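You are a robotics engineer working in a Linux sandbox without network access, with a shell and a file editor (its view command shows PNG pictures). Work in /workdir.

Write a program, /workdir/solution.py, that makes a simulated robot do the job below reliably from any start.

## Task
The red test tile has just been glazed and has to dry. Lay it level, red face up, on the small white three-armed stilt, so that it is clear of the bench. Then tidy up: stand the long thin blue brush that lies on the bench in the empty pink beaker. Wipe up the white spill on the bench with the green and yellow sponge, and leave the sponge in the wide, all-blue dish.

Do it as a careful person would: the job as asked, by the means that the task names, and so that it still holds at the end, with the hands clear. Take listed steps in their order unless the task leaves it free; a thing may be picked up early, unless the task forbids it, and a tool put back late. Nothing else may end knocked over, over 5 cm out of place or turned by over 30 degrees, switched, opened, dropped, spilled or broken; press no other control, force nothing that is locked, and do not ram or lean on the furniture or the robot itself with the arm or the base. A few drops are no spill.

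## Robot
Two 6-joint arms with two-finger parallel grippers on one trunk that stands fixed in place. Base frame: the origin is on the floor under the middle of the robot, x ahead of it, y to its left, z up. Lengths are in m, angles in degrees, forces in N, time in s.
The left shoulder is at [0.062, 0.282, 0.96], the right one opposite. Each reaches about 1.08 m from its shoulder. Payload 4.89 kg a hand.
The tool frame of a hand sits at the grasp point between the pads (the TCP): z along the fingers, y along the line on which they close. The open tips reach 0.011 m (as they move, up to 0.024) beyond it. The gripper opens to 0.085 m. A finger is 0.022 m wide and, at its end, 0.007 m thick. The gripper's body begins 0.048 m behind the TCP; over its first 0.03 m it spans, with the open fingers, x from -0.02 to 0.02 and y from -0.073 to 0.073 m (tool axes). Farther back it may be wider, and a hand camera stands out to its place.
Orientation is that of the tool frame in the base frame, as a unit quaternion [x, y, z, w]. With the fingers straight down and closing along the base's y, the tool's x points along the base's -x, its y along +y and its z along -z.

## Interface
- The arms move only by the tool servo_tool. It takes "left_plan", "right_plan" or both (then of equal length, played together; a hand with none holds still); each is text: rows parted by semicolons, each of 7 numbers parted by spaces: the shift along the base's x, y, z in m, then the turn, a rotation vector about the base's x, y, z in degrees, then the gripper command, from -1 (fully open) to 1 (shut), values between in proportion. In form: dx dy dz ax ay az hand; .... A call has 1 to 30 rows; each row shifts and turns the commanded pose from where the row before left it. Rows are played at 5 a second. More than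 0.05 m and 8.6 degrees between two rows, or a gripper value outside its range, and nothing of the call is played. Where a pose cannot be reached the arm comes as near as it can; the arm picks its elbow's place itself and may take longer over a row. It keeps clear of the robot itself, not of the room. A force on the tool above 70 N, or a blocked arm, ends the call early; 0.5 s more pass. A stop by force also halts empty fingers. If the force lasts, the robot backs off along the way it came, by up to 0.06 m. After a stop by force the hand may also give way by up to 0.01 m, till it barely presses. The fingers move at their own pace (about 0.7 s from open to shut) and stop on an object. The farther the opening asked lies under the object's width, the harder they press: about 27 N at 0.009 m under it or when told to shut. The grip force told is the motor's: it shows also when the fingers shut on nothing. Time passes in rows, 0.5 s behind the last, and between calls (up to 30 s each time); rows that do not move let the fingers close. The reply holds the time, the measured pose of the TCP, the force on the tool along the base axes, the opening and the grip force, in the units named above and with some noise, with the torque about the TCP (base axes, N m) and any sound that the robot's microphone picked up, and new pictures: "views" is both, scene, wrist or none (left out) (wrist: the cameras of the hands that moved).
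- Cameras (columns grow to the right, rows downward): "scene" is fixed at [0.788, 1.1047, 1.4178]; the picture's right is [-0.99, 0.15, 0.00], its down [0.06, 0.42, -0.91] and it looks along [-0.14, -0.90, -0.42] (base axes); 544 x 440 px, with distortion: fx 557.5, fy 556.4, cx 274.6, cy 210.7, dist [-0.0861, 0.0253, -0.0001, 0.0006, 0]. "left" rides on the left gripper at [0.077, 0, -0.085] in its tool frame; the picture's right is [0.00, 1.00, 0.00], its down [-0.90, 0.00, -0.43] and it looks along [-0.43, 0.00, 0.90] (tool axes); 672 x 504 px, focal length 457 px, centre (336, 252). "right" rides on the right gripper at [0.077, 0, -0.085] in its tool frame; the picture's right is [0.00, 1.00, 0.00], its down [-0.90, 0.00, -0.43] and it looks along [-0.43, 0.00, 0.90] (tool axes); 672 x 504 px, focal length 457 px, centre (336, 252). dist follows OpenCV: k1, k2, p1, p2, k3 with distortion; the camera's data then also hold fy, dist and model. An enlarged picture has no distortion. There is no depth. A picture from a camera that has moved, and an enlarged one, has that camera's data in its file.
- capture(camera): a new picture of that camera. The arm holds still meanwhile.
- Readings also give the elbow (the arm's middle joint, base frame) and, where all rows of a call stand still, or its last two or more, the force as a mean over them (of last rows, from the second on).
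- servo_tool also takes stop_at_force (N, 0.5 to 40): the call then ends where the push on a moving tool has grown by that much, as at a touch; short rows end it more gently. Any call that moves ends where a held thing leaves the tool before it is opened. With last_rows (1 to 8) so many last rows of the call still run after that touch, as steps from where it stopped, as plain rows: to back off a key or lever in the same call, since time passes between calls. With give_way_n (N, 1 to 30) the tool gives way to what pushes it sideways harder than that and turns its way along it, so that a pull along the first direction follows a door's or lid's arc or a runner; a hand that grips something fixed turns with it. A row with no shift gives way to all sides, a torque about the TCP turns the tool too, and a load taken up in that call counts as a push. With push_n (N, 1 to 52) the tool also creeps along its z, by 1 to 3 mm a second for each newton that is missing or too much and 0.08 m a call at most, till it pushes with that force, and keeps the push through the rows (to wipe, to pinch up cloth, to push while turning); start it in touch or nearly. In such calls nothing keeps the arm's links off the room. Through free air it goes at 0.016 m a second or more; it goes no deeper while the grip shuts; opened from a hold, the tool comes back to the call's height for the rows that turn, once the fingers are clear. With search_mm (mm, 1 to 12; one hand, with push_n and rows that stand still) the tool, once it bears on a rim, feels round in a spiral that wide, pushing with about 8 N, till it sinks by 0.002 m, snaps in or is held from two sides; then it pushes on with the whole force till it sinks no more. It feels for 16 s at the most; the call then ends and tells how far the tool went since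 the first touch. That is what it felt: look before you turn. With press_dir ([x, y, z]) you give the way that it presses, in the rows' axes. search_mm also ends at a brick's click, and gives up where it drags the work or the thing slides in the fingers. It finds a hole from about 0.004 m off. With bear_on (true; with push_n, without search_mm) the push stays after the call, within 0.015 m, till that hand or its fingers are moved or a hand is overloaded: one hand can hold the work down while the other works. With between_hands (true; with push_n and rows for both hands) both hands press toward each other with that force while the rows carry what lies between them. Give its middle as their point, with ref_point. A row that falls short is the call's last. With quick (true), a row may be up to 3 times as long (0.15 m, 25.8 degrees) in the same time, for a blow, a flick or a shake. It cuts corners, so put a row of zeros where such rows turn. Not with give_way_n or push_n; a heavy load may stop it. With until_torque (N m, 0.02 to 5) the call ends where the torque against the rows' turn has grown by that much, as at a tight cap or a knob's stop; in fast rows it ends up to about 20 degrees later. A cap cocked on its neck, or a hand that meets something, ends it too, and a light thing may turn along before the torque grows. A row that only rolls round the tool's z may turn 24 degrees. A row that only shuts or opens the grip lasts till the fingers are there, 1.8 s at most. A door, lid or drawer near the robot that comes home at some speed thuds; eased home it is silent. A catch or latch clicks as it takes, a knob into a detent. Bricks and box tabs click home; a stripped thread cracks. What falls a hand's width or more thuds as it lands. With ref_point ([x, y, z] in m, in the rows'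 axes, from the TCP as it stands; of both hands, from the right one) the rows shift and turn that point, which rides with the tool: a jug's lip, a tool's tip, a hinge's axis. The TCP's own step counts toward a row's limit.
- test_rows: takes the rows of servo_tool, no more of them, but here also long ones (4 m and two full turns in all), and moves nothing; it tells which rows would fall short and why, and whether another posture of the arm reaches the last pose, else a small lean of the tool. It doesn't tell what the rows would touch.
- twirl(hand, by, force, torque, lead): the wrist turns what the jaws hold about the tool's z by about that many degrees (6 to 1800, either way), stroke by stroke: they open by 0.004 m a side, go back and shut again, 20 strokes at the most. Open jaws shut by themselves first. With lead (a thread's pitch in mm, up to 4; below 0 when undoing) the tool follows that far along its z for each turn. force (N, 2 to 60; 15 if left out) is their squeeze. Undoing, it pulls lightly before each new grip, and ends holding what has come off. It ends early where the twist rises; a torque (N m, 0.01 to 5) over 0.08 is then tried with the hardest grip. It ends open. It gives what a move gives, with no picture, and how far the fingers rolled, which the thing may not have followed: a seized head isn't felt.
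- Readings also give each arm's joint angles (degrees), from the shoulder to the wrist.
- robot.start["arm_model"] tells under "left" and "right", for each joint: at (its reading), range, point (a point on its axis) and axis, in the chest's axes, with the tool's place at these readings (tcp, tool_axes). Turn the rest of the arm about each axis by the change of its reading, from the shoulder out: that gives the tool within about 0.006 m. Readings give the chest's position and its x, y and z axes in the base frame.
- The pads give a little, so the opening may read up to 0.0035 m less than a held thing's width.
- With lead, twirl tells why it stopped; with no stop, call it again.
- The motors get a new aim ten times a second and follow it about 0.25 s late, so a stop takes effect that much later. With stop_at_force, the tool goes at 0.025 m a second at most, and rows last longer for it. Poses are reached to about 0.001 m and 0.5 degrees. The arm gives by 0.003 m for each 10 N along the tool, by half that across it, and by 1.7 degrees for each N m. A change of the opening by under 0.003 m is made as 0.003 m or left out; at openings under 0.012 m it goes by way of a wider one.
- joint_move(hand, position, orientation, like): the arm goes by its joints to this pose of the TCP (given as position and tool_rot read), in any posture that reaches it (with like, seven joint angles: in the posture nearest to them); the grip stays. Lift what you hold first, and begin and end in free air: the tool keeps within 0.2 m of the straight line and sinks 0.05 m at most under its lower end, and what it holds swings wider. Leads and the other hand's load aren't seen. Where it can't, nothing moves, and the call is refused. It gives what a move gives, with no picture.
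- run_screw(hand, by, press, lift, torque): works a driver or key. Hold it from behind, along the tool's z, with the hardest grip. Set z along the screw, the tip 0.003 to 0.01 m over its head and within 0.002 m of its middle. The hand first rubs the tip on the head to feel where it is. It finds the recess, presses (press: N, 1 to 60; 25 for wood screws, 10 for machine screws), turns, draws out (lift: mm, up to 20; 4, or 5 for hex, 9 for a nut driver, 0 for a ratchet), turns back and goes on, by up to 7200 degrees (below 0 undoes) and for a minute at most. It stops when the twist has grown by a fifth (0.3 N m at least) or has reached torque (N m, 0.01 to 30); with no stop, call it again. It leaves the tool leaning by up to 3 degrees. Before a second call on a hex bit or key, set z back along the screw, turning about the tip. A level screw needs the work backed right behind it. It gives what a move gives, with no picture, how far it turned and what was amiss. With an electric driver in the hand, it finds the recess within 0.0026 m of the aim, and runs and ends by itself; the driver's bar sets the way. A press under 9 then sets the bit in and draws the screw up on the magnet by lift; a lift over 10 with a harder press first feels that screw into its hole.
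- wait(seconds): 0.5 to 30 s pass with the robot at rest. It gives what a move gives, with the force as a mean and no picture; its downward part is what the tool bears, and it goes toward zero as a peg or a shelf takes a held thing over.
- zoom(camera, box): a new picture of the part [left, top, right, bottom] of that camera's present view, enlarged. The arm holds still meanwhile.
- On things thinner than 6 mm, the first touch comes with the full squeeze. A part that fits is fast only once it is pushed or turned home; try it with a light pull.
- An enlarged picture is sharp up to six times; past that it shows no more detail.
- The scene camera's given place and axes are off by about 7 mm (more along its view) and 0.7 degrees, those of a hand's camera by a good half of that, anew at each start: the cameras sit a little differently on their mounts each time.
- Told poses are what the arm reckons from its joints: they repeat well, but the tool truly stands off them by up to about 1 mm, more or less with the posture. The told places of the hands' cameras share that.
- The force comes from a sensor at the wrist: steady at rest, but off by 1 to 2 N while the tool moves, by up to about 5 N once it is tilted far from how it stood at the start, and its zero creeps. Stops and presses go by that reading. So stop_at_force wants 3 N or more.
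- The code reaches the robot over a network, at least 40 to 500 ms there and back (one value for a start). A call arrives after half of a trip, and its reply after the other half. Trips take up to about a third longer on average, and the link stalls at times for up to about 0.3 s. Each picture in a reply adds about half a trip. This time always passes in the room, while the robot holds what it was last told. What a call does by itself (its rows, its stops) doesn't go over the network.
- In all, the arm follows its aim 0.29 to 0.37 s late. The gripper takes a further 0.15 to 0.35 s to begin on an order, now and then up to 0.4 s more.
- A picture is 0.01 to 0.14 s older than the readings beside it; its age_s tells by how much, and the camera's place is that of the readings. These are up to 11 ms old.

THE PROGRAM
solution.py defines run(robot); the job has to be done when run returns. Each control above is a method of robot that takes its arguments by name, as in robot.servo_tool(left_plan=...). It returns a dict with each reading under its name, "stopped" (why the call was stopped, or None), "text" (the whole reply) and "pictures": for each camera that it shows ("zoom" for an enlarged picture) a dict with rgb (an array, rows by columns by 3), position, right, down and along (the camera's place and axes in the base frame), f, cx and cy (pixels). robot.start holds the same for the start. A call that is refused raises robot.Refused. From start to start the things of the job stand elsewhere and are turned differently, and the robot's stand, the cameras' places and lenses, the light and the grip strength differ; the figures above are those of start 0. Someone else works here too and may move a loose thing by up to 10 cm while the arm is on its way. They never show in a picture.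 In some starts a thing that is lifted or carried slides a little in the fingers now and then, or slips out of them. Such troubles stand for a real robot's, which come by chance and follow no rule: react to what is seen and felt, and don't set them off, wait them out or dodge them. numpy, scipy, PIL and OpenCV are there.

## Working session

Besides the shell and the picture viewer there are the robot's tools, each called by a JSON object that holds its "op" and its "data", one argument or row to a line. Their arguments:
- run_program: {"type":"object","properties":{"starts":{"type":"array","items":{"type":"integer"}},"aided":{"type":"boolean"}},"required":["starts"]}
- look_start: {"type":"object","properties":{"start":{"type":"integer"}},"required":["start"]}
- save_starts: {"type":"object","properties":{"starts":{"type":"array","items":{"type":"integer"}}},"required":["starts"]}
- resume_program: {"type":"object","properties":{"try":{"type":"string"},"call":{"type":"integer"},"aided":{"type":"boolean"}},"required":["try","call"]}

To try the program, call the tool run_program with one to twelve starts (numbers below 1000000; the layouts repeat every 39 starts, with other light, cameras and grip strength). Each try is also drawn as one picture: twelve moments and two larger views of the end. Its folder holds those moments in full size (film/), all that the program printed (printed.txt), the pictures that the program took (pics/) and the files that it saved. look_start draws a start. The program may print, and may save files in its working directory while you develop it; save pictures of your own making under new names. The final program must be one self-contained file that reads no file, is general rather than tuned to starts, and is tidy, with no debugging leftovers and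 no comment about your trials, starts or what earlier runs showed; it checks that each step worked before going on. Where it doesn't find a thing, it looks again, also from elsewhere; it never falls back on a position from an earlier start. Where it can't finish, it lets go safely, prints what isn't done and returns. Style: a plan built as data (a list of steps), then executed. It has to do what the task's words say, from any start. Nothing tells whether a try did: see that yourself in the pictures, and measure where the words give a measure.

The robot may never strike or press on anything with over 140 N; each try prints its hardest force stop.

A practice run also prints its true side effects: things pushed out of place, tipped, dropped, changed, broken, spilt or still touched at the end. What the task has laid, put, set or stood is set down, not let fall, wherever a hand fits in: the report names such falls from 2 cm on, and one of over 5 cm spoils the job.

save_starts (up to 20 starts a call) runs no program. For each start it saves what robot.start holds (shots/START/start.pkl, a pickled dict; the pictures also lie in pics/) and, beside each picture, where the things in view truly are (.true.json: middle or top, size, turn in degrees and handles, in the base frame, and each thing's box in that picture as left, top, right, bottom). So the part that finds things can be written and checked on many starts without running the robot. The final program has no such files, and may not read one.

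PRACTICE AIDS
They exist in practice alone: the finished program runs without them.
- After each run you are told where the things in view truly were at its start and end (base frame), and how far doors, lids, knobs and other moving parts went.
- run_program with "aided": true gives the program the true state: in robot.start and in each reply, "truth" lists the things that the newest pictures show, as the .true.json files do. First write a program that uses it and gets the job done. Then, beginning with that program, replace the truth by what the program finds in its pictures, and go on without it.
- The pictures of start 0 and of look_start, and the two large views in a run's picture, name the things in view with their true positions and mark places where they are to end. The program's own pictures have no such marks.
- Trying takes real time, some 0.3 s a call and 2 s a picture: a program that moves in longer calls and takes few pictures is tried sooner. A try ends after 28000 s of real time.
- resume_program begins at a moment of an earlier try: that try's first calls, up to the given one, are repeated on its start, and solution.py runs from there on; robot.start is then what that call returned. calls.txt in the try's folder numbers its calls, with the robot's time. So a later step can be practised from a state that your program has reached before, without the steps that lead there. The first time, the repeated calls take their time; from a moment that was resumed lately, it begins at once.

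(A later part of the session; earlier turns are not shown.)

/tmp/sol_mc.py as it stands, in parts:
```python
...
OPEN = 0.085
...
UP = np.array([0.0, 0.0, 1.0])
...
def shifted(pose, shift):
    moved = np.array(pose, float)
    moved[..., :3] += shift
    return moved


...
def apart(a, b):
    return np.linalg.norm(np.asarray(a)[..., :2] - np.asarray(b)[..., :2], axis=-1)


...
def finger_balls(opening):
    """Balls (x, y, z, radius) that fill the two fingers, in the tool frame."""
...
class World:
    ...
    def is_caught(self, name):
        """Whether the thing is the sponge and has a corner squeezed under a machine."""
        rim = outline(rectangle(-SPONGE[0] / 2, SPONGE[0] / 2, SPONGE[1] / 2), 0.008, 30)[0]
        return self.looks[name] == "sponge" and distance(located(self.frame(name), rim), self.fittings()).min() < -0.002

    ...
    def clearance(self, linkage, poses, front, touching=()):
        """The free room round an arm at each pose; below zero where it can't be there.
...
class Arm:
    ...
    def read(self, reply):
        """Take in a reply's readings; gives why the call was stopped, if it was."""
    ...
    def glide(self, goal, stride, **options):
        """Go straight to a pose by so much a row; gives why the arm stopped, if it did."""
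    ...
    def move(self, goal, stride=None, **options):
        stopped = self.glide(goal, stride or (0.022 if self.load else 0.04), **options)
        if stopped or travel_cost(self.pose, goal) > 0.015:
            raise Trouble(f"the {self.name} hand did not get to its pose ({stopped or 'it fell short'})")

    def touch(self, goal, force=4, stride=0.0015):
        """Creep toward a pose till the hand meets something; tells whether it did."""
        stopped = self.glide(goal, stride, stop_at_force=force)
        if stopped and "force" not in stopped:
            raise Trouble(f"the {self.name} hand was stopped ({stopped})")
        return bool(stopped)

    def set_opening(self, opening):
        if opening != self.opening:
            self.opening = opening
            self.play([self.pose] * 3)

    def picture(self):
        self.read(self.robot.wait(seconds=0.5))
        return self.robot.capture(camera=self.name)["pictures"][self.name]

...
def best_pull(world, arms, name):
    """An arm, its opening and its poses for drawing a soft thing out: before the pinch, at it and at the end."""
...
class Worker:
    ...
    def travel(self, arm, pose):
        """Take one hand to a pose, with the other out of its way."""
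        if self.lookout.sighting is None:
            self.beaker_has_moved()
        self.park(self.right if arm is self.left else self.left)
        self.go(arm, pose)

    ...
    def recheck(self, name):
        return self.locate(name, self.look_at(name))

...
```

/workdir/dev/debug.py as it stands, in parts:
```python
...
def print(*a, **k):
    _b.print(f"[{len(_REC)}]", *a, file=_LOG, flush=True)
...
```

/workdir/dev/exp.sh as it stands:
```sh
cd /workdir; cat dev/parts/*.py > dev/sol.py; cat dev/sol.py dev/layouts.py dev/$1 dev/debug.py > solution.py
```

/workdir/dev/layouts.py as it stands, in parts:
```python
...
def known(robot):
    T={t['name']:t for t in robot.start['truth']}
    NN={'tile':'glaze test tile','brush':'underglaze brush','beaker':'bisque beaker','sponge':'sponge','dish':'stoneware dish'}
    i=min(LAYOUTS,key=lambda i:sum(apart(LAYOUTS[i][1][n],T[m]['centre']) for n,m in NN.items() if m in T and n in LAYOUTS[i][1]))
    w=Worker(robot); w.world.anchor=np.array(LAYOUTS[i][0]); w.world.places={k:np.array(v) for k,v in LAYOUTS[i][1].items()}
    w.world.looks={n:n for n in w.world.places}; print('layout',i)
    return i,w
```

```bash
cd /workdir/dev; cat > exp_d.py <<'E'
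def run(robot):
    import os,re
    i,w=known(robot); W=w.world
    S=int(re.search(r'start(\d+)',os.getcwd()).group(1))//39
    arm, opening, entry, pose, end = best_pull(W, w.arms, 'sponge')
    print('S',S,arm.name,opening,pose.round(3).tolist(),(end-pose)[:2].round(2))
    def say(t):
        r=robot.wait(seconds=.5); arm.read(r)
        print(t,((arm.pose-pose)[:3]*1000).round().tolist(),arm.width,arm.squeeze,r[arm.name+'_contact_force'])
    arm.set_opening(opening); w.travel(arm,entry); arm.touch(pose,force=10,stride=.004); say('in')
    arm.set_opening(.008 if S==3 else 0); say('shut')
    d=(end-pose)[:3]/apart(pose,end)
    ys=np.arange(0,.04,.002); room=W.clearance(arm.linkage,shifted(np.tile(pose,(len(ys),1)),ys[:,None]*(-.5,-1,0)),finger_balls(.02),('sponge','bench','spill')); side=ys[np.argmax(np.append(room,0)[:len(ys)]<.003)-1]
    print('side',side)
    for k in range(1,13):
        s=.01*k*d
        if S in(1,4): s=s+min(.01*k,side)*np.array([0,-1,0])*(1 if k<9 else .5)
        if S==5: s=s+min(.004*k,.02)*UP
        st=arm.glide(shifted(pose,s+.003*UP),.005); say(k)
        if S in(2,4) and k in(4,5): robot.wait(seconds=12); say('waited')
        if k in (3,5,7): arm.picture()
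        if st: print(st); break
    arm.set_opening(opening); arm.move(shifted(arm.pose,(entry-pose)[:3]),stride=.008); arm.set_opening(OPEN)
    try: w.recheck('sponge'); print(W.looks['sponge'],W.is_caught('sponge'))
    except Trouble as e: print(e)
E
sh exp.sh exp_d.py
```

```text
(no output)
```

{"op": "run_program", "data": {
  "starts": [27,66,105,144,183,222,28,67,106,145,184,223],
  "aided": true
}}

```text
start 27: the program ran to its end; ended at 54 s after 38 calls; force stops 0; side effects: clay sponge was laid on the spill, not wiped over it; picture: runs/021_start27/film.png
truly, at the start (base frame, m): glaze test tile middle [0.659, 0.106, 0.884], turned 66.0 degrees; kiln stilt middle [0.806, 0.301, 0.884], turned -178.0 degrees; underglaze brush middle [0.916, 0.269, 0.884], turned 75.0 degrees; bisque beaker middle [0.727, 0.402, 0.932], turned 58.0 degrees; sponge middle [1.027, 0.073, 0.896]; stoneware dish middle [0.834, -0.326, 0.895], turned -89.0 degrees; powdered enamel plaque middle [0.689, 0.28, 0.882], turned -80.0 degrees; underglaze pan middle [0.719, -0.28, 0.89], turned -90.0 degrees
truly, at the end (base frame, m): glaze test tile middle [0.659, 0.106, 0.884], turned 66.0 degrees; kiln stilt middle [0.806, 0.301, 0.884], turned -178.0 degrees; underglaze brush middle [0.916, 0.269, 0.884], turned 75.0 degrees; bisque beaker middle [0.727, 0.402, 0.932], turned 58.0 degrees; sponge middle [1.024, 0.072, 0.896]; stoneware dish middle [0.834, -0.326, 0.895], turned -89.0 degrees; tile press ram middle [1.015, 0.2, 1.009], slid to -0.0 (shut 0.0, open 0.06); tile press lever middle [0.993, 0.158, 1.233], turned to -0.0 degrees (shut 0.0, open 70.0); clay extruder lever middle [1.001, -0.122, 1.328], turned to -0.0 degrees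 (shut 0.0, open 70.0); powdered enamel plaque middle [0.689, 0.28, 0.882], turned -80.0 degrees; clay bench cloths drawer middle [0.756, 0.221, 0.76], slid to 0.0 (shut 0.0, open 0.317); banding wheel top middle [1.02, 0.47, 0.96], turned to -0.0 degrees (shut 0.0, open 360.0); clay slug middle [0.63, -0.45, 0.902], turned -90.0 degrees; banding wheel middle [1.02, 0.47, 0.915], turned -90.0 degrees; underglaze pan middle [0.719, -0.28, 0.89], turned -90.0 degrees
truly, parts that move: tile press ram slides from 0 (shut) to 60 (open) mm: -0 at the start, -0 to -0 on the way, -0 at the end; clay extruder ram slides from 0 (shut) to 75 (open) mm: -0 at the start, -0 to -0 on the way, -0 at the end; tile press lever turns from 0 (shut) to 70 (open) degrees: -0 at the start, -0 to -0 on the way, -0 at the end; clay bench cloths drawer slides from 0 (shut) to 317 (open) mm: 0 at the start, 0 to 0 on the way, 0 at the end; clay bench tools drawer slides from 0 (shut) to 317 (open) mm: 0 at the start, 0 to 0 on the way, 0 at the end; clay bench stamps drawer slides from 0 (shut) to 317 (open) mm: 0 at the start, 0 to 0 on the way, 0 at the end; banding wheel top turns from 0 (shut) to 360 (open) degrees: -0 at the start, -0 to -0 on the way, -0 at the end; clay extruder lever turns from 0 (shut) to 70 (open) degrees: -0 at the start, -0 to -0 on the way, -0 at the end

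start 66: the program ran to its end; ended at 50 s after 36 calls; force stops 0; side effects: clay sponge was laid on the spill, not wiped over it; picture: runs/021_start66/film.png
truly, at the start (base frame, m): glaze test tile middle [0.659, 0.106, 0.884], turned 66.0 degrees; kiln stilt middle [0.806, 0.301, 0.884], turned -178.0 degrees; underglaze brush middle [0.916, 0.269, 0.884], turned 75.0 degrees; bisque beaker middle [0.727, 0.402, 0.932], turned 58.0 degrees; sponge middle [1.027, 0.073, 0.896]; stoneware dish middle [0.834, -0.326, 0.895], turned -89.0 degrees; powdered enamel plaque middle [0.689, 0.28, 0.882], turned -80.0 degrees; underglaze pan middle [0.719, -0.28, 0.89], turned -90.0 degrees
truly, at the end (base frame, m): glaze test tile middle [0.659, 0.106, 0.884], turned 66.0 degrees; kiln stilt middle [0.806, 0.301, 0.884], turned -178.0 degrees; underglaze brush middle [0.916, 0.269, 0.884], turned 75.0 degrees; bisque beaker middle [0.727, 0.402, 0.932], turned 58.0 degrees; sponge middle [1.024, 0.072, 0.896]; stoneware dish middle [0.834, -0.326, 0.895], turned -89.0 degrees; tile press ram middle [1.015, 0.2, 1.009], slid to -0.0 (shut 0.0, open 0.06); tile press lever middle [0.993, 0.158, 1.233], turned to -0.0 degrees (shut 0.0, open 70.0); clay extruder lever middle [1.001, -0.122, 1.328], turned to -0.0 degrees (shut 0.0, open 70.0); powdered enamel plaque middle [0.689, 0.28, 0.882], turned -80.0 degrees; clay bench cloths drawer middle [0.756, 0.221, 0.76], slid to 0.0 (shut 0.0, open 0.317); banding wheel top middle [1.02, 0.47, 0.96], turned to -0.0 degrees (shut 0.0, open 360.0); clay slug middle [0.63, -0.45, 0.902], turned -90.0 degrees; banding wheel middle [1.02, 0.47, 0.915], turned -90.0 degrees; underglaze pan middle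 [0.719, -0.28, 0.89], turned -90.0 degrees
truly, parts that move: tile press ram slides from 0 (shut) to 60 (open) mm: -0 at the start, -0 to -0 on the way, -0 at the end; clay extruder ram slides from 0 (shut) to 75 (open) mm: -0 at the start, -0 to -0 on the way, -0 at the end; tile press lever turns from 0 (shut) to 70 (open) degrees: -0 at the start, -0 to -0 on the way, -0 at the end; clay bench cloths drawer slides from 0 (shut) to 317 (open) mm: 0 at the start, 0 to 0 on the way, 0 at the end; clay bench stamps drawer slides from 0 (shut) to 317 (open) mm: 0 at the start, 0 to 0 on the way, 0 at the end; clay bench tools drawer slides from 0 (shut) to 317 (open) mm: 0 at the start, 0 to 0 on the way, 0 at the end; banding wheel top turns from 0 (shut) to 360 (open) degrees: -0 at the start, -0 to -0 on the way, -0 at the end; clay extruder lever turns from 0 (shut) to 70 (open) degrees: -0 at the start, -0 to -0 on the way, -0 at the end

start 105: the program ran to its end; ended at 97 s after 51 calls; force stops 0; side effects: clay sponge was laid on the spill, not wiped over it; picture: runs/021_start105/film.png
truly, at the start (base frame, m): glaze test tile middle [0.659, 0.106, 0.884], turned 66.0 degrees; kiln stilt middle [0.806, 0.301, 0.884], turned -178.0 degrees; underglaze brush middle [0.916, 0.269, 0.884], turned 75.0 degrees; bisque beaker middle [0.727, 0.402, 0.932], turned 58.0 degrees; sponge middle [1.027, 0.073, 0.896]; stoneware dish middle [0.834, -0.326, 0.895], turned -89.0 degrees
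truly, at the end (base frame, m): glaze test tile middle [0.659, 0.106, 0.884], turned 66.0 degrees; kiln stilt middle [0.806, 0.301, 0.884], turned -178.0 degrees; underglaze brush middle [0.916, 0.269, 0.884], turned 75.0 degrees; bisque beaker middle [0.727, 0.402, 0.932], turned 58.0 degrees; sponge middle [0.927, 0.061, 0.896]; stoneware dish middle [0.834, -0.326, 0.895], turned -89.0 degrees; tile press ram middle [1.015, 0.2, 1.009], slid to -0.0 (shut 0.0, open 0.06); tile press lever middle [0.993, 0.158, 1.233], turned to -0.0 degrees (shut 0.0, open 70.0); clay extruder ram middle [1.01, -0.08, 1.156], slid to -0.0 (shut 0.0, open 0.075); powdered enamel plaque middle [0.689, 0.28, 0.882], turned -80.0 degrees; clay bench cloths drawer middle [0.756, 0.221, 0.76], slid to 0.0 (shut 0.0, open 0.317); banding wheel top middle [1.02, 0.47, 0.96], turned to -0.0 degrees (shut 0.0, open 360.0); banding wheel middle [1.02, 0.47, 0.915], turned -90.0 degrees; clay extruder lever middle [1.001, -0.122, 1.328], turned to -0.0 degrees (shut 0.0, open 70.0); clay slug middle [0.63, -0.45, 0.902], turned -90.0 degrees; clay bench tools drawer middle [0.756, 0.221, 0.65], slid to 0.0 (shut 0.0, open 0.317)
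truly, parts that move: tile press ram slides from 0 (shut) to 60 (open) mm: -0 at the start, -0 to -0 on the way, -0 at the end; clay extruder ram slides from 0 (shut) to 75 (open) mm: -0 at the start, -0 to -0 on the way, -0 at the end; tile press lever turns from 0 (shut) to 70 (open) degrees: -0 at the start, -0 to -0 on the way, -0 at the end; clay bench cloths drawer slides from 0 (shut) to 317 (open) mm: 0 at the start, 0 to 0 on the way, 0 at the end; clay bench stamps drawer slides from 0 (shut) to 317 (open) mm: 0 at the start, 0 to 0 on the way, 0 at the end; clay bench tools drawer slides from 0 (shut) to 317 (open) mm: 0 at the start, 0 to 0 on the way, 0 at the end; banding wheel top turns from 0 (shut) to 360 (open) degrees: -0 at the start, -0 to -0 on the way, -0 at the end; clay extruder lever turns from 0 (shut) to 70 (open) degrees: -0 at the start, -0 to -0 on the way, -0 at the end

start 144: the program ran to its end; ended at 42 s after 28 calls; force stops 0; side effects: clay sponge was laid on the spill, not wiped over it; picture: runs/021_start144/film.png
truly, at the start (base frame, m): glaze test tile middle [0.659, 0.106, 0.884], turned 66.0 degrees; kiln stilt middle [0.806, 0.301, 0.884], turned -178.0 degrees; underglaze brush middle [0.916, 0.269, 0.884], turned 75.0 degrees; bisque beaker middle [0.727, 0.402, 0.932], turned 58.0 degrees; sponge middle [1.027, 0.073, 0.896]; stoneware dish middle [0.834, -0.326, 0.895], turned -89.0 degrees; powdered enamel plaque middle [0.689, 0.28, 0.882], turned -80.0 degrees; underglaze pan middle [0.719, -0.28, 0.89], turned -90.0 degrees
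truly, at the end (base frame, m): glaze test tile middle [0.659, 0.106, 0.884], turned 66.0 degrees; kiln stilt middle [0.806, 0.301, 0.884], turned -178.0 degrees; underglaze brush middle [0.916, 0.269, 0.884], turned 75.0 degrees; bisque beaker middle [0.727, 0.402, 0.932], turned 58.0 degrees; sponge middle [1.025, 0.072, 0.896]; stoneware dish middle [0.834, -0.326, 0.895], turned -89.0 degrees; tile press ram middle [1.015, 0.2, 1.009], slid to -0.0 (shut 0.0, open 0.06); clay extruder ram middle [1.01, -0.08, 1.156], slid to -0.0 (shut 0.0, open 0.075); tile press lever middle [0.993, 0.158, 1.233], turned to -0.0 degrees (shut 0.0, open 70.0); clay extruder lever middle [1.001, -0.122, 1.328], turned to -0.0 degrees (shut 0.0, open 70.0); powdered enamel plaque middle [0.689, 0.28, 0.882], turned -80.0 degrees; clay bench cloths drawer middle [0.756, 0.221, 0.76], slid to 0.0 (shut 0.0, open 0.317); banding wheel top middle [1.02, 0.47, 0.96], turned to -0.0 degrees (shut 0.0, open 360.0); clay slug middle [0.63, -0.45, 0.902], turned -90.0 degrees; underglaze pan middle [0.719, -0.28, 0.89], turned -90.0 degrees
truly, parts that move: tile press ram slides from 0 (shut) to 60 (open) mm: -0 at the start, -0 to -0 on the way, -0 at the end; clay extruder ram slides from 0 (shut) to 75 (open) mm: -0 at the start, -0 to -0 on the way, -0 at the end; tile press lever turns from 0 (shut) to 70 (open) degrees: -0 at the start, -0 to -0 on the way, -0 at the end; clay bench cloths drawer slides from 0 (shut) to 317 (open) mm: 0 at the start, 0 to 0 on the way, 0 at the end; clay bench stamps drawer slides from 0 (shut) to 317 (open) mm: 0 at the start, 0 to 0 on the way, 0 at the end; clay bench tools drawer slides from 0 (shut) to 317 (open) mm: 0 at the start, 0 to 0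 on the way, 0 at the end; banding wheel top turns from 0 (shut) to 360 (open) degrees: -0 at the start, -0 to -0 on the way, -0 at the end; clay extruder lever turns from 0 (shut) to 70 (open) degrees: -0 at the start, -0 to -0 on the way, -0 at the end

start 183: the program ran to its end; ended at 92 s after 48 calls; force stops 0; side effects: clay sponge was laid on the spill, not wiped over it; picture: runs/021_start183/film.png
truly, at the start (base frame, m): glaze test tile middle [0.659, 0.106, 0.884], turned 66.0 degrees; kiln stilt middle [0.806, 0.301, 0.884], turned -178.0 degrees; underglaze brush middle [0.916, 0.269, 0.884], turned 75.0 degrees; bisque beaker middle [0.727, 0.402, 0.932], turned 58.0 degrees; sponge middle [1.027, 0.073, 0.896]; stoneware dish middle [0.834, -0.326, 0.895], turned -89.0 degrees
truly, at the end (base frame, m): glaze test tile middle [0.659, 0.106, 0.884], turned 66.0 degrees; kiln stilt middle [0.806, 0.301, 0.884], turned -178.0 degrees; underglaze brush middle [0.916, 0.269, 0.884], turned 75.0 degrees; bisque beaker middle [0.727, 0.402, 0.932], turned 58.0 degrees; sponge middle [0.97, 0.049, 0.897]; stoneware dish middle [0.834, -0.326, 0.895], turned -89.0 degrees; tile press ram middle [1.015, 0.2, 1.009], slid to -0.0 (shut 0.0, open 0.06); clay extruder ram middle [1.01, -0.08, 1.156], slid to -0.0 (shut 0.0, open 0.075); tile press lever middle [0.993, 0.158, 1.233], turned to -0.0 degrees (shut 0.0, open 70.0); clay extruder lever middle [1.001, -0.122, 1.328], turned to -0.0 degrees (shut 0.0, open 70.0); powdered enamel plaque middle [0.689, 0.28, 0.882], turned -80.0 degrees; clay bench cloths drawer middle [0.756, 0.221, 0.76], slid to 0.0 (shut 0.0, open 0.317); banding wheel top middle [1.02,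 0.47, 0.96], turned to -0.0 degrees (shut 0.0, open 360.0); clay slug middle [0.63, -0.45, 0.902], turned -90.0 degrees; banding wheel middle [1.02, 0.47, 0.915], turned -90.0 degrees; underglaze pan middle [0.719, -0.28, 0.89], turned -90.0 degrees
truly, parts that move: tile press ram slides from 0 (shut) to 60 (open) mm: -0 at the start, -0 to -0 on the way, -0 at the end; clay extruder ram slides from 0 (shut) to 75 (open) mm: -0 at the start, -0 to -0 on the way, -0 at the end; tile press lever turns from 0 (shut) to 70 (open) degrees: -0 at the start, -0 to -0 on the way, -0 at the end; clay bench cloths drawer slides from 0 (shut) to 317 (open) mm: 0 at the start, 0 to 0 on the way, 0 at the end; clay bench stamps drawer slides from 0 (shut) to 317 (open) mm: 0 at the start, 0 to 0 on the way, 0 at the end; clay bench tools drawer slides from 0 (shut) to 317 (open) mm: 0 at the start, 0 to 0 on the way, 0 at the end; banding wheel top turns from 0 (shut) to 360 (open) degrees: -0 at the start, -0 to -0 on the way, -0 at the end; clay extruder lever turns from 0 (shut) to 70 (open) degrees: -0 at the start, -0 to -0 on the way, -0 at the end

start 222: the program ran to its end; ended at 48 s after 34 calls; force stops 0; side effects: clay sponge was laid on the spill, not wiped over it; picture: runs/021_start222/film.png
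truly, at the start (base frame, m): glaze test tile middle [0.659, 0.106, 0.884], turned 66.0 degrees; kiln stilt middle [0.806, 0.301, 0.884], turned -178.0 degrees; underglaze brush middle [0.916, 0.269, 0.884], turned 75.0 degrees; bisque beaker middle [0.727, 0.402, 0.932], turned 58.0 degrees; sponge middle [1.027, 0.073, 0.896]; stoneware dish middle [0.834, -0.326, 0.895], turned -89.0 degrees; powdered enamel plaque middle [0.689, 0.28, 0.882], turned -80.0 degrees
truly, at the end (base frame, m): glaze test tile middle [0.659, 0.106, 0.884], turned 66.0 degrees; kiln stilt middle [0.806, 0.301, 0.884], turned -178.0 degrees; underglaze brush middle [0.916, 0.269, 0.884], turned 75.0 degrees; bisque beaker middle [0.727, 0.402, 0.932], turned 58.0 degrees; sponge middle [1.023, 0.072, 0.896]; stoneware dish middle [0.834, -0.326, 0.895], turned -89.0 degrees; tile press ram middle [1.015, 0.2, 1.009], slid to -0.0 (shut 0.0, open 0.06); tile press lever middle [0.993, 0.158, 1.233], turned to -0.0 degrees (shut 0.0, open 70.0); clay extruder lever middle [1.001, -0.122, 1.328], turned to -0.0 degrees (shut 0.0, open 70.0); powdered enamel plaque middle [0.689, 0.28, 0.882], turned -80.0 degrees; clay bench cloths drawer middle [0.756, 0.221, 0.76], slid to 0.0 (shut 0.0, open 0.317); banding wheel top middle [1.02, 0.47, 0.96], turned to -0.0 degrees (shut 0.0, open 360.0); clay slug middle [0.63, -0.45, 0.902], turned -90.0 degrees; banding wheel middle [1.02, 0.47, 0.915], turned -90.0 degrees; underglaze pan middle [0.719, -0.28, 0.89], turned -90.0 degrees
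truly, parts that move: tile press ram slides from 0 (shut) to 60 (open) mm: -0 at the start, -0 to -0 on the way, -0 at the end; clay extruder ram slides from 0 (shut) to 75 (open) mm: -0 at the start, -0 to -0 on the way, -0 at the end; tile press lever turns from 0 (shut) to 70 (open) degrees: -0 at the start, -0 to -0 on the way, -0 at the end; clay bench cloths drawer slides from 0 (shut) to 317 (open) mm: 0 at the start, 0 to 0 on the way, 0 at the end; clay bench stamps drawer slides from 0 (shut) to 317 (open) mm: 0 at the start, 0 to 0 on the way, 0 at the end; clay bench tools drawer slides from 0 (shut) to 317 (open) mm: 0 at the start, 0 to 0 on the way, 0 at the end; banding wheel top turns from 0 (shut) to 360 (open) degrees: -0 at the start, -0 to -0 on the way, -0 at the end; clay extruder lever turns from 0 (shut) to 70 (open) degrees: -0 at the start, -0 to -0 on the way, -0 at the end

start 28: the program ran to its end; ended at 70 s after 46 calls; force stops 0; side effects: clay sponge was dropped, not set down; clay sponge was laid on the spill, not wiped over it; picture: runs/021_start28/film.png
truly, at the start (base frame, m): glaze test tile middle [0.415, -0.012, 0.884], turned -159.0 degrees; kiln stilt middle [0.344, 0.071, 0.884], turned 77.0 degrees; underglaze brush middle [0.548, 0.124, 0.884], turned 69.0 degrees; bisque beaker middle [0.452, 0.448, 0.932], turned 86.0 degrees; sponge middle [0.852, -0.023, 0.896]; stoneware dish middle [0.62, -0.34, 0.895], turned 5.0 degrees; tile press lever middle [0.743, 0.058, 1.233], turned to -0.0 degrees (shut 0.0, open 70.0); clay extruder ram middle [0.76, -0.18, 1.156], slid to -0.0 (shut 0.0, open 0.075); powdered enamel plaque middle [0.45, 0.18, 0.882], turned -80.0 degrees; tile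 press ram middle [0.765, 0.1, 1.009], slid to -0.0 (shut 0.0, open 0.06); underglaze pan middle [0.48, -0.38, 0.89], turned -90.0 degrees
truly, at the end (base frame, m): glaze test tile middle [0.415, -0.012, 0.884], turned -159.0 degrees; kiln stilt middle [0.344, 0.071, 0.884], turned 77.0 degrees; underglaze brush middle [0.548, 0.124, 0.884], turned 69.0 degrees; bisque beaker middle [0.452, 0.448, 0.932], turned 86.0 degrees; sponge middle [0.81, -0.011, 0.912]; stoneware dish middle [0.62, -0.34, 0.895], turned 5.0 degrees; tile press ram middle [0.765, 0.1, 1.009], slid to 0.0 (shut 0.0, open 0.06); tile press lever middle [0.743, 0.058, 1.233], turned to -0.0 degrees (shut 0.0, open 70.0); clay extruder ram middle [0.76, -0.18, 1.156], slid to -0.0 (shut 0.0, open 0.075); clay extruder lever middle [0.751, -0.222, 1.328], turned to -0.0 degrees (shut 0.0, open 70.0); clay slug middle [0.38, -0.55, 0.902], turned -90.0 degrees; underglaze pan middle [0.48, -0.38, 0.89], turned -90.0 degrees; clay scrap middle [0.45, -0.65, 0.907], turned -90.0 degrees; powdered enamel plaque middle [0.45, 0.18, 0.882], turned -80.0 degrees; banding wheel top middle [0.77, 0.37, 0.96], turned to -0.0 degrees (shut 0.0, open 360.0); clay bench cloths drawer middle [0.506, 0.121, 0.76], slid to 0.0 (shut 0.0, open 0.317)
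truly, parts that move: tile press lever turns from 0 (shut) to 70 (open) degrees: -0 at the start, -0 to -0 on the way, -0 at the end; clay extruder ram slides from 0 (shut) to 75 (open) mm: -0 at the start, -0 to -0 on the way, -0 at the end; tile press ram slides from 0 (shut) to 60 (open) mm: -0 at the start, -0 to -0 on the way, 0 at the end; clay bench cloths drawer slides from 0 (shut) to 317 (open) mm: 0 at the start, 0 to 0 on the way, 0 at the end; banding wheel top turns from 0 (shut) to 360 (open) degrees: -0 at the start, -0 to -0 on the way, -0 at the end; clay bench tools drawer slides from 0 (shut) to 317 (open) mm: 0 at the start, 0 to 0 on the way, 0 at the end; clay bench stamps drawer slides from 0 (shut) to 317 (open) mm: 0 at the start, 0 to 0 on the way, 0 at the end; clay extruder lever turns from 0 (shut) to 70 (open) degrees: -0 at the start, -0 to -0 on the way, -0 at the end

start 67: the program ran to its end; ended at 79 s after 45 calls; force stops 0; side effects: clay sponge was laid on the spill, not wiped over it; picture: runs/021_start67/film.png
truly, at the start (base frame, m): glaze test tile middle [0.415, -0.012, 0.884], turned -159.0 degrees; kiln stilt middle [0.344, 0.071, 0.884], turned 77.0 degrees; underglaze brush middle [0.548, 0.124, 0.884], turned 69.0 degrees; bisque beaker middle [0.452, 0.448, 0.932], turned 86.0 degrees; sponge middle [0.852, -0.023, 0.896]; stoneware dish middle [0.62, -0.34, 0.895], turned 5.0 degrees; clay extruder ram middle [0.76, -0.18, 1.156], slid to -0.0 (shut 0.0, open 0.075); clay extruder lever middle [0.751, -0.222, 1.328], turned to -0.0 degrees (shut 0.0, open 70.0); tile press lever middle [0.743, 0.058, 1.233], turned to -0.0 degrees (shut 0.0, open 70.0); underglaze pan middle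 [0.48, -0.38, 0.89], turned -90.0 degrees; powdered enamel plaque middle [0.45, 0.18, 0.882], turned -80.0 degrees; tile press ram middle [0.765, 0.1, 1.009], slid to -0.0 (shut 0.0, open 0.06)
truly, at the end (base frame, m): glaze test tile middle [0.415, -0.012, 0.884], turned -159.0 degrees; kiln stilt middle [0.344, 0.071, 0.884], turned 77.0 degrees; underglaze brush middle [0.548, 0.124, 0.884], turned 69.0 degrees; bisque beaker middle [0.452, 0.448, 0.932], turned 86.0 degrees; sponge middle [0.765, -0.001, 0.914]; stoneware dish middle [0.62, -0.34, 0.895], turned 5.0 degrees; tile press ram middle [0.765, 0.1, 1.009], slid to -0.0 (shut 0.0, open 0.06); tile press lever middle [0.743, 0.058, 1.233], turned to -0.0 degrees (shut 0.0, open 70.0); clay extruder ram middle [0.76, -0.18, 1.156], slid to -0.0 (shut 0.0, open 0.075); clay extruder lever middle [0.751, -0.222, 1.328], turned to -0.0 degrees (shut 0.0, open 70.0); clay slug middle [0.38, -0.55, 0.902], turned -90.0 degrees; underglaze pan middle [0.48, -0.38, 0.89], turned -90.0 degrees; clay scrap middle [0.45, -0.65, 0.907], turned -90.0 degrees; powdered enamel plaque middle [0.45, 0.18, 0.882], turned -80.0 degrees; banding wheel top middle [0.77, 0.37, 0.96], turned to -0.0 degrees (shut 0.0, open 360.0); banding wheel middle [0.77, 0.37, 0.915], turned -90.0 degrees
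truly, parts that move: clay extruder ram slides from 0 (shut) to 75 (open) mm: -0 at the start, -0 to -0 on the way, -0 at the end; clay extruder lever turns from 0 (shut) to 70 (open) degrees: -0 at the start, -0 to -0 on the way, -0 at the end; tile press lever turns from 0 (shut) to 70 (open) degrees: -0 at the start, -0 to -0 on the way, -0 at the end; tile press ram slides from 0 (shut) to 60 (open) mm: -0 at the start, -0 to -0 on the way, -0 at the end; clay bench cloths drawer slides from 0 (shut) to 317 (open) mm: 0 at the start, 0 to 0 on the way, 0 at the end; banding wheel top turns from 0 (shut) to 360 (open) degrees: -0 at the start, -0 to -0 on the way, -0 at the end

start 106: the program ran to its end; ended at 87 s after 38 calls; force stops 0; side effects: clay sponge was laid on the spill, not wiped over it; picture: runs/021_start106/film.png
truly, at the start (base frame, m): glaze test tile middle [0.415, -0.012, 0.884], turned -159.0 degrees; kiln stilt middle [0.344, 0.071, 0.884], turned 77.0 degrees; underglaze brush middle [0.548, 0.124, 0.884], turned 69.0 degrees; bisque beaker middle [0.452, 0.448, 0.932], turned 86.0 degrees; sponge middle [0.852, -0.023, 0.896]; stoneware dish middle [0.62, -0.34, 0.895], turned 4.0 degrees; clay extruder lever middle [0.751, -0.222, 1.328], turned to -0.0 degrees (shut 0.0, open 70.0); clay extruder ram middle [0.76, -0.18, 1.156], slid to -0.0 (shut 0.0, open 0.075); tile press lever middle [0.743, 0.058, 1.233], turned to -0.0 degrees (shut 0.0, open 70.0); powdered enamel plaque middle [0.45, 0.18, 0.882], turned -80.0 degrees; underglaze pan middle [0.48, -0.38, 0.89], turned -90.0 degrees
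truly, at the end (base frame, m): glaze test tile middle [0.415, -0.012, 0.884], turned -159.0 degrees; kiln stilt middle [0.344, 0.071, 0.884], turned 77.0 degrees; underglaze brush middle [0.548, 0.124, 0.884], turned 69.0 degrees; bisque beaker middle [0.452, 0.448, 0.932], turned 86.0 degrees; sponge middle [0.848, -0.025, 0.896]; stoneware dish middle [0.62, -0.34, 0.895], turned 4.0 degrees; tile press ram middle [0.765, 0.1, 1.009], slid to -0.0 (shut 0.0, open 0.06); clay extruder ram middle [0.76, -0.18, 1.156], slid to -0.0 (shut 0.0, open 0.075); tile press lever middle [0.743, 0.058, 1.233], turned to -0.0 degrees (shut 0.0, open 70.0); clay extruder lever middle [0.751, -0.222, 1.328], turned to -0.0 degrees (shut 0.0, open 70.0); clay slug middle [0.38, -0.55, 0.902], turned -90.0 degrees; underglaze pan middle [0.48, -0.38, 0.89], turned -90.0 degrees; clay scrap middle [0.45, -0.65, 0.907], turned -90.0 degrees; powdered enamel plaque middle [0.45, 0.18, 0.882], turned -80.0 degrees; banding wheel top middle [0.77, 0.37, 0.96], turned to -0.0 degrees (shut 0.0, open 360.0); banding wheel middle [0.77, 0.37, 0.915], turned -90.0 degrees
truly, parts that move: clay extruder lever turns from 0 (shut) to 70 (open) degrees: -0 at the start, -0 to -0 on the way, -0 at the end; clay extruder ram slides from 0 (shut) to 75 (open) mm: -0 at the start, -0 to -0 on the way, -0 at the end; tile press lever turns from 0 (shut) to 70 (open) degrees: -0 at the start, -0 to -0 on the way, -0 at the end; tile press ram slides from 0 (shut) to 60 (open) mm: -0 at the start, -0 to -0 on the way, -0 at the end; clay bench cloths drawer slides from 0 (shut) to 317 (open) mm: 0 at the start, 0 to 0 on the way, 0 at the end; banding wheel top turns from 0 (shut) to 360 (open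) degrees: -0 at the start, -0 to -0 on the way, -0 at the end

start 145: the program ran to its end; ended at 51 s after 29 calls; force stops 0; side effects: clay sponge was laid on the spill, not wiped over it; picture: runs/021_start145/film.png
truly, at the start (base frame, m): glaze test tile middle [0.415, -0.012, 0.884], turned -159.0 degrees; kiln stilt middle [0.344, 0.071, 0.884], turned 77.0 degrees; underglaze brush middle [0.548, 0.124, 0.884], turned 69.0 degrees; bisque beaker middle [0.452, 0.448, 0.932], turned 86.0 degrees; sponge middle [0.852, -0.023, 0.896]; stoneware dish middle [0.62, -0.34, 0.895], turned 5.0 degrees; tile press lever middle [0.743, 0.058, 1.233], turned to -0.0 degrees (shut 0.0, open 70.0); powdered enamel plaque middle [0.45, 0.18, 0.882], turned -80.0 degrees; tile press ram middle [0.765, 0.1, 1.009], slid to -0.0 (shut 0.0, open 0.06); banding wheel top middle [0.77, 0.37, 0.96], turned to -0.0 degrees (shut 0.0, open 360.0); clay extruder lever middle [0.751, -0.222, 1.328], turned to -0.0 degrees (shut 0.0, open 70.0); banding wheel middle [0.77, 0.37, 0.915], turned -90.0 degrees; clay extruder ram middle [0.76, -0.18, 1.156], slid to -0.0 (shut 0.0, open 0.075)
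truly, at the end (base frame, m): glaze test tile middle [0.415, -0.012, 0.884], turned -159.0 degrees; kiln stilt middle [0.344, 0.071, 0.884], turned 77.0 degrees; underglaze brush middle [0.548, 0.124, 0.884], turned 69.0 degrees; bisque beaker middle [0.452, 0.448, 0.932], turned 86.0 degrees; sponge middle [0.851, -0.024, 0.896]; stoneware dish middle [0.62, -0.34, 0.895], turned 5.0 degrees; tile press ram middle [0.765, 0.1, 1.009], slid to -0.0 (shut 0.0, open 0.06); tile press lever middle [0.743, 0.058, 1.233], turned to -0.0 degrees (shut 0.0, open 70.0); clay extruder ram middle [0.76, -0.18, 1.156], slid to -0.0 (shut 0.0, open 0.075); clay extruder lever middle [0.751, -0.222, 1.328], turned to -0.0 degrees (shut 0.0, open 70.0); clay slug middle [0.38, -0.55, 0.902], turned -90.0 degrees; underglaze pan middle [0.48, -0.38, 0.89], turned -90.0 degrees; clay scrap middle [0.45, -0.65, 0.907], turned -90.0 degrees; powdered enamel plaque middle [0.45, 0.18, 0.882], turned -80.0 degrees; banding wheel top middle [0.77, 0.37, 0.96], turned to -0.0 degrees (shut 0.0, open 360.0); banding wheel middle [0.77, 0.37, 0.915], turned -90.0 degrees
truly, parts that move: tile press lever turns from 0 (shut) to 70 (open) degrees: -0 at the start, -0 to -0 on the way, -0 at the end; tile press ram slides from 0 (shut) to 60 (open) mm: -0 at the start, -0 to -0 on the way, -0 at the end; banding wheel top turns from 0 (shut) to 360 (open) degrees: -0 at the start, -0 to -0 on the way, -0 at the end; clay extruder lever turns from 0 (shut) to 70 (open) degrees: -0 at the start, -0 to -0 on the way, -0 at the end; clay extruder ram slides from 0 (shut) to 75 (open) mm: -0 at the start, -0 to -0 on the way, -0 at the end; clay bench cloths drawer slides from 0 (shut) to 317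 (open) mm: 0 at the start, 0 to 0 on the way, 0 at the end; clay bench tools drawer slides from 0 (shut) to 317 (open) mm: 0 at the start, 0 to 0 on the way, 0 at the end; clay bench stamps drawer slides from 0 (shut) to 317 (open) mm: 0 at the start, 0 to 0 on the way, 0 at the end

start 184: the program ran to its end; ended at 107 s after 49 calls; force stops 0; side effects: clay sponge was laid on the spill, not wiped over it; picture: runs/021_start184/film.png
truly, at the start (base frame, m): glaze test tile middle [0.415, -0.012, 0.884], turned -159.0 degrees; kiln stilt middle [0.344, 0.071, 0.884], turned 77.0 degrees; underglaze brush middle [0.548, 0.124, 0.884], turned 69.0 degrees; bisque beaker middle [0.452, 0.448, 0.932], turned 86.0 degrees; sponge middle [0.852, -0.023, 0.896]; stoneware dish middle [0.62, -0.34, 0.895], turned 5.0 degrees; tile press lever middle [0.743, 0.058, 1.233], turned to -0.0 degrees (shut 0.0, open 70.0); powdered enamel plaque middle [0.45, 0.18, 0.882], turned -80.0 degrees; tile press ram middle [0.765, 0.1, 1.009], slid to -0.0 (shut 0.0, open 0.06); banding wheel top middle [0.77, 0.37, 0.96], turned to -0.0 degrees (shut 0.0, open 360.0); clay extruder lever middle [0.751, -0.222, 1.328], turned to -0.0 degrees (shut 0.0, open 70.0); banding wheel middle [0.77, 0.37, 0.915], turned -90.0 degrees; clay extruder ram middle [0.76, -0.18, 1.156], slid to -0.0 (shut 0.0, open 0.075)
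truly, at the end (base frame, m): glaze test tile middle [0.415, -0.012, 0.884], turned -159.0 degrees; kiln stilt middle [0.344, 0.071, 0.884], turned 77.0 degrees; underglaze brush middle [0.548, 0.124, 0.884], turned 69.0 degrees; bisque beaker middle [0.452, 0.448, 0.932], turned 86.0 degrees; sponge middle [0.785, -0.065, 0.899]; stoneware dish middle [0.62, -0.34, 0.895], turned 5.0 degrees; tile press ram middle [0.765, 0.1, 1.009], slid to -0.0 (shut 0.0, open 0.06); tile press lever middle [0.743, 0.058, 1.233], turned to -0.0 degrees (shut 0.0, open 70.0); clay extruder ram middle [0.76, -0.18, 1.156], slid to -0.0 (shut 0.0, open 0.075); clay extruder lever middle [0.751, -0.222, 1.328], turned to -0.0 degrees (shut 0.0, open 70.0); clay slug middle [0.38, -0.55, 0.902], turned -90.0 degrees; underglaze pan middle [0.48, -0.38, 0.89], turned -90.0 degrees; clay scrap middle [0.45, -0.65, 0.907], turned -90.0 degrees; powdered enamel plaque middle [0.45, 0.18, 0.882], turned -80.0 degrees; banding wheel top middle [0.77, 0.37, 0.96], turned to -0.0 degrees (shut 0.0, open 360.0); banding wheel middle [0.77, 0.37, 0.915], turned -90.0 degrees
truly, parts that move: tile press lever turns from 0 (shut) to 70 (open) degrees: -0 at the start, -0 to -0 on the way, -0 at the end; tile press ram slides from 0 (shut) to 60 (open) mm: -0 at the start, -0 to -0 on the way, -0 at the end; banding wheel top turns from 0 (shut) to 360 (open) degrees: -0 at the start, -0 to -0 on the way, -0 at the end; clay extruder lever turns from 0 (shut) to 70 (open) degrees: -0 at the start, -0 to -0 on the way, -0 at the end; clay extruder ram slides from 0 (shut) to 75 (open) mm: -0 at the start, -0 to -0 on the way, -0 at the end; clay bench cloths drawer slides from 0 (shut) to 317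 (open) mm: 0 at the start, 0 to 0 on the way, 0 at the end; clay bench tools drawer slides from 0 (shut) to 317 (open) mm: 0 at the start, 0 to 0 on the way, 0 at the end; clay bench stamps drawer slides from 0 (shut) to 317 (open) mm: 0 at the start, 0 to 0 on the way, 0 at the end

start 223: the program ran to its end; ended at 92 s after 58 calls; force stops 0; side effects: clay sponge tipped; clay sponge was dropped, not set down; clay sponge was laid on the spill, not wiped over it; picture: runs/021_start223/film.png
truly, at the start (base frame, m): glaze test tile middle [0.415, -0.012, 0.884], turned -159.0 degrees; kiln stilt middle [0.344, 0.071, 0.884], turned 77.0 degrees; underglaze brush middle [0.548, 0.124, 0.884], turned 69.0 degrees; bisque beaker middle [0.452, 0.448, 0.932], turned 86.0 degrees; sponge middle [0.852, -0.023, 0.896]; stoneware dish middle [0.62, -0.34, 0.895], turned 5.0 degrees; tile press lever middle [0.743, 0.058, 1.233], turned to -0.0 degrees (shut 0.0, open 70.0); powdered enamel plaque middle [0.45, 0.18, 0.882], turned -80.0 degrees; tile press ram middle [0.765, 0.1, 1.009], slid to -0.0 (shut 0.0, open 0.06); clay extruder lever middle [0.751, -0.222, 1.328], turned to -0.0 degrees (shut 0.0, open 70.0); clay extruder ram middle [0.76, -0.18, 1.156], slid to -0.0 (shut 0.0, open 0.075)
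truly, at the end (base frame, m): glaze test tile middle [0.415, -0.012, 0.884], turned -159.0 degrees; kiln stilt middle [0.342, 0.071, 0.884], turned 78.0 degrees; underglaze brush middle [0.548, 0.124, 0.884], turned 69.0 degrees; bisque beaker middle [0.452, 0.448, 0.932], turned 86.0 degrees; sponge middle [0.366, 0.068, 0.902]; stoneware dish middle [0.62, -0.34, 0.895], turned 5.0 degrees; banding wheel top middle [0.77, 0.37, 0.96], turned to -0.0 degrees (shut 0.0, open 360.0); banding wheel middle [0.77, 0.37, 0.915], turned -90.0 degrees; tile press ram middle [0.765, 0.1, 1.009], slid to -0.0 (shut 0.0, open 0.06); glaze tub middle [0.912, 0.545, 0.935], turned -92.0 degrees; tile press lever middle [0.743, 0.058, 1.233], turned to -0.0 degrees (shut 0.0, open 70.0); clay slug middle [0.38, -0.55, 0.902], turned -90.0 degrees; glaze tub middle [0.912, 0.65, 0.935], turned -81.0 degrees; underglaze pan middle [0.48, -0.38, 0.89], turned -90.0 degrees; clay scrap middle [0.45, -0.65, 0.907], turned -90.0 degrees; porcelain clay lump middle [0.75, 0.66, 0.934]
truly, parts that move: tile press lever turns from 0 (shut) to 70 (open) degrees: -0 at the start, -0 to -0 on the way, -0 at the end; tile press ram slides from 0 (shut) to 60 (open) mm: -0 at the start, -0 to -0 on the way, -0 at the end; clay extruder lever turns from 0 (shut) to 70 (open) degrees: -0 at the start, -0 to -0 on the way, -0 at the end; clay extruder ram slides from 0 (shut) to 75 (open) mm: -0 at the start, -0 to -0 on the way, -0 at the end; clay bench cloths drawer slides from 0 (shut) to 317 (open) mm: 0 at the start, 0 to 0 on the way, 0 at the end; banding wheel top turns from 0 (shut) to 360 (open) degrees: -0 at the start, -0 to -0 on the way, -0 at the end; clay bench tools drawer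 slides from 0 (shut) to 317 (open) mm: 0 at the start, 0 to 0 on the way, 0 at the end; clay bench stamps drawer slides from 0 (shut) to 317 (open) mm: 0 at the start, 0 to 0 on the way, 0 at the end
```

```bash
cd /workdir; cat dev/build.sh dev/exp.sh; cat dev/exp_d.py; ls runs | grep 021
```

```text
cd /workdir; cat dev/parts/*.py > dev/sol.py; cat dev/sol.py dev/debug.py > solution.py
cd /workdir; cat dev/parts/*.py > dev/sol.py; cat dev/sol.py dev/layouts.py dev/$1 dev/debug.py > solution.py
def run(robot):
    import os,re
    i,w=known(robot); W=w.world
    S=int(re.search(r'start(\d+)',os.getcwd()).group(1))//39
    arm, opening, entry, pose, end = best_pull(W, w.arms, 'sponge')
    print('S',S,arm.name,opening,pose.round(3).tolist(),(end-pose)[:2].round(2))
    def say(t):
        r=robot.wait(seconds=.5); arm.read(r)
        print(t,((arm.pose-pose)[:3]*1000).round().tolist(),arm.width,arm.squeeze,r[arm.name+'_contact_force'])
    arm.set_opening(opening); w.travel(arm,entry); arm.touch(pose,force=10,stride=.004); say('in')
    arm.set_opening(.008 if S==3 else 0); say('shut')
    d=(end-pose)[:3]/apart(pose,end)
    ys=np.arange(0,.04,.002); room=W.clearance(arm.linkage,shifted(np.tile(pose,(len(ys),1)),ys[:,None]*(-.5,-1,0)),finger_balls(.02),('sponge','bench','spill')); side=ys[np.argmax(np.append(room,0)[:len(ys)]<.003)-1]
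    print('side',side)
    for k in range(1,13):
        s=.01*k*d
        if S in(1,4): s=s+min(.01*k,side)*np.array([0,-1,0])*(1 if k<9 else .5)
        if S==5: s=s+min(.004*k,.02)*UP
        st=arm.glide(shifted(pose,s+.003*UP),.005); say(k)
        if S in(2,4) and k in(4,5): robot.wait(seconds=12); say('waited')
        if k in (3,5,7): arm.picture()
        if st: print(st); break
    arm.set_opening(opening); arm.move(shifted(arm.pose,(entry-pose)[:3]),stride=.008); arm.set_opening(OPEN)
    try: w.recheck('sponge'); print(W.looks['sponge'],W.is_caught('sponge'))
    except Trouble as e: print(e)
021_start105
021_start106
021_start144
021_start145
021_start183
021_start184
021_start222
021_start223
021_start27
021_start28
021_start66
021_start67
```

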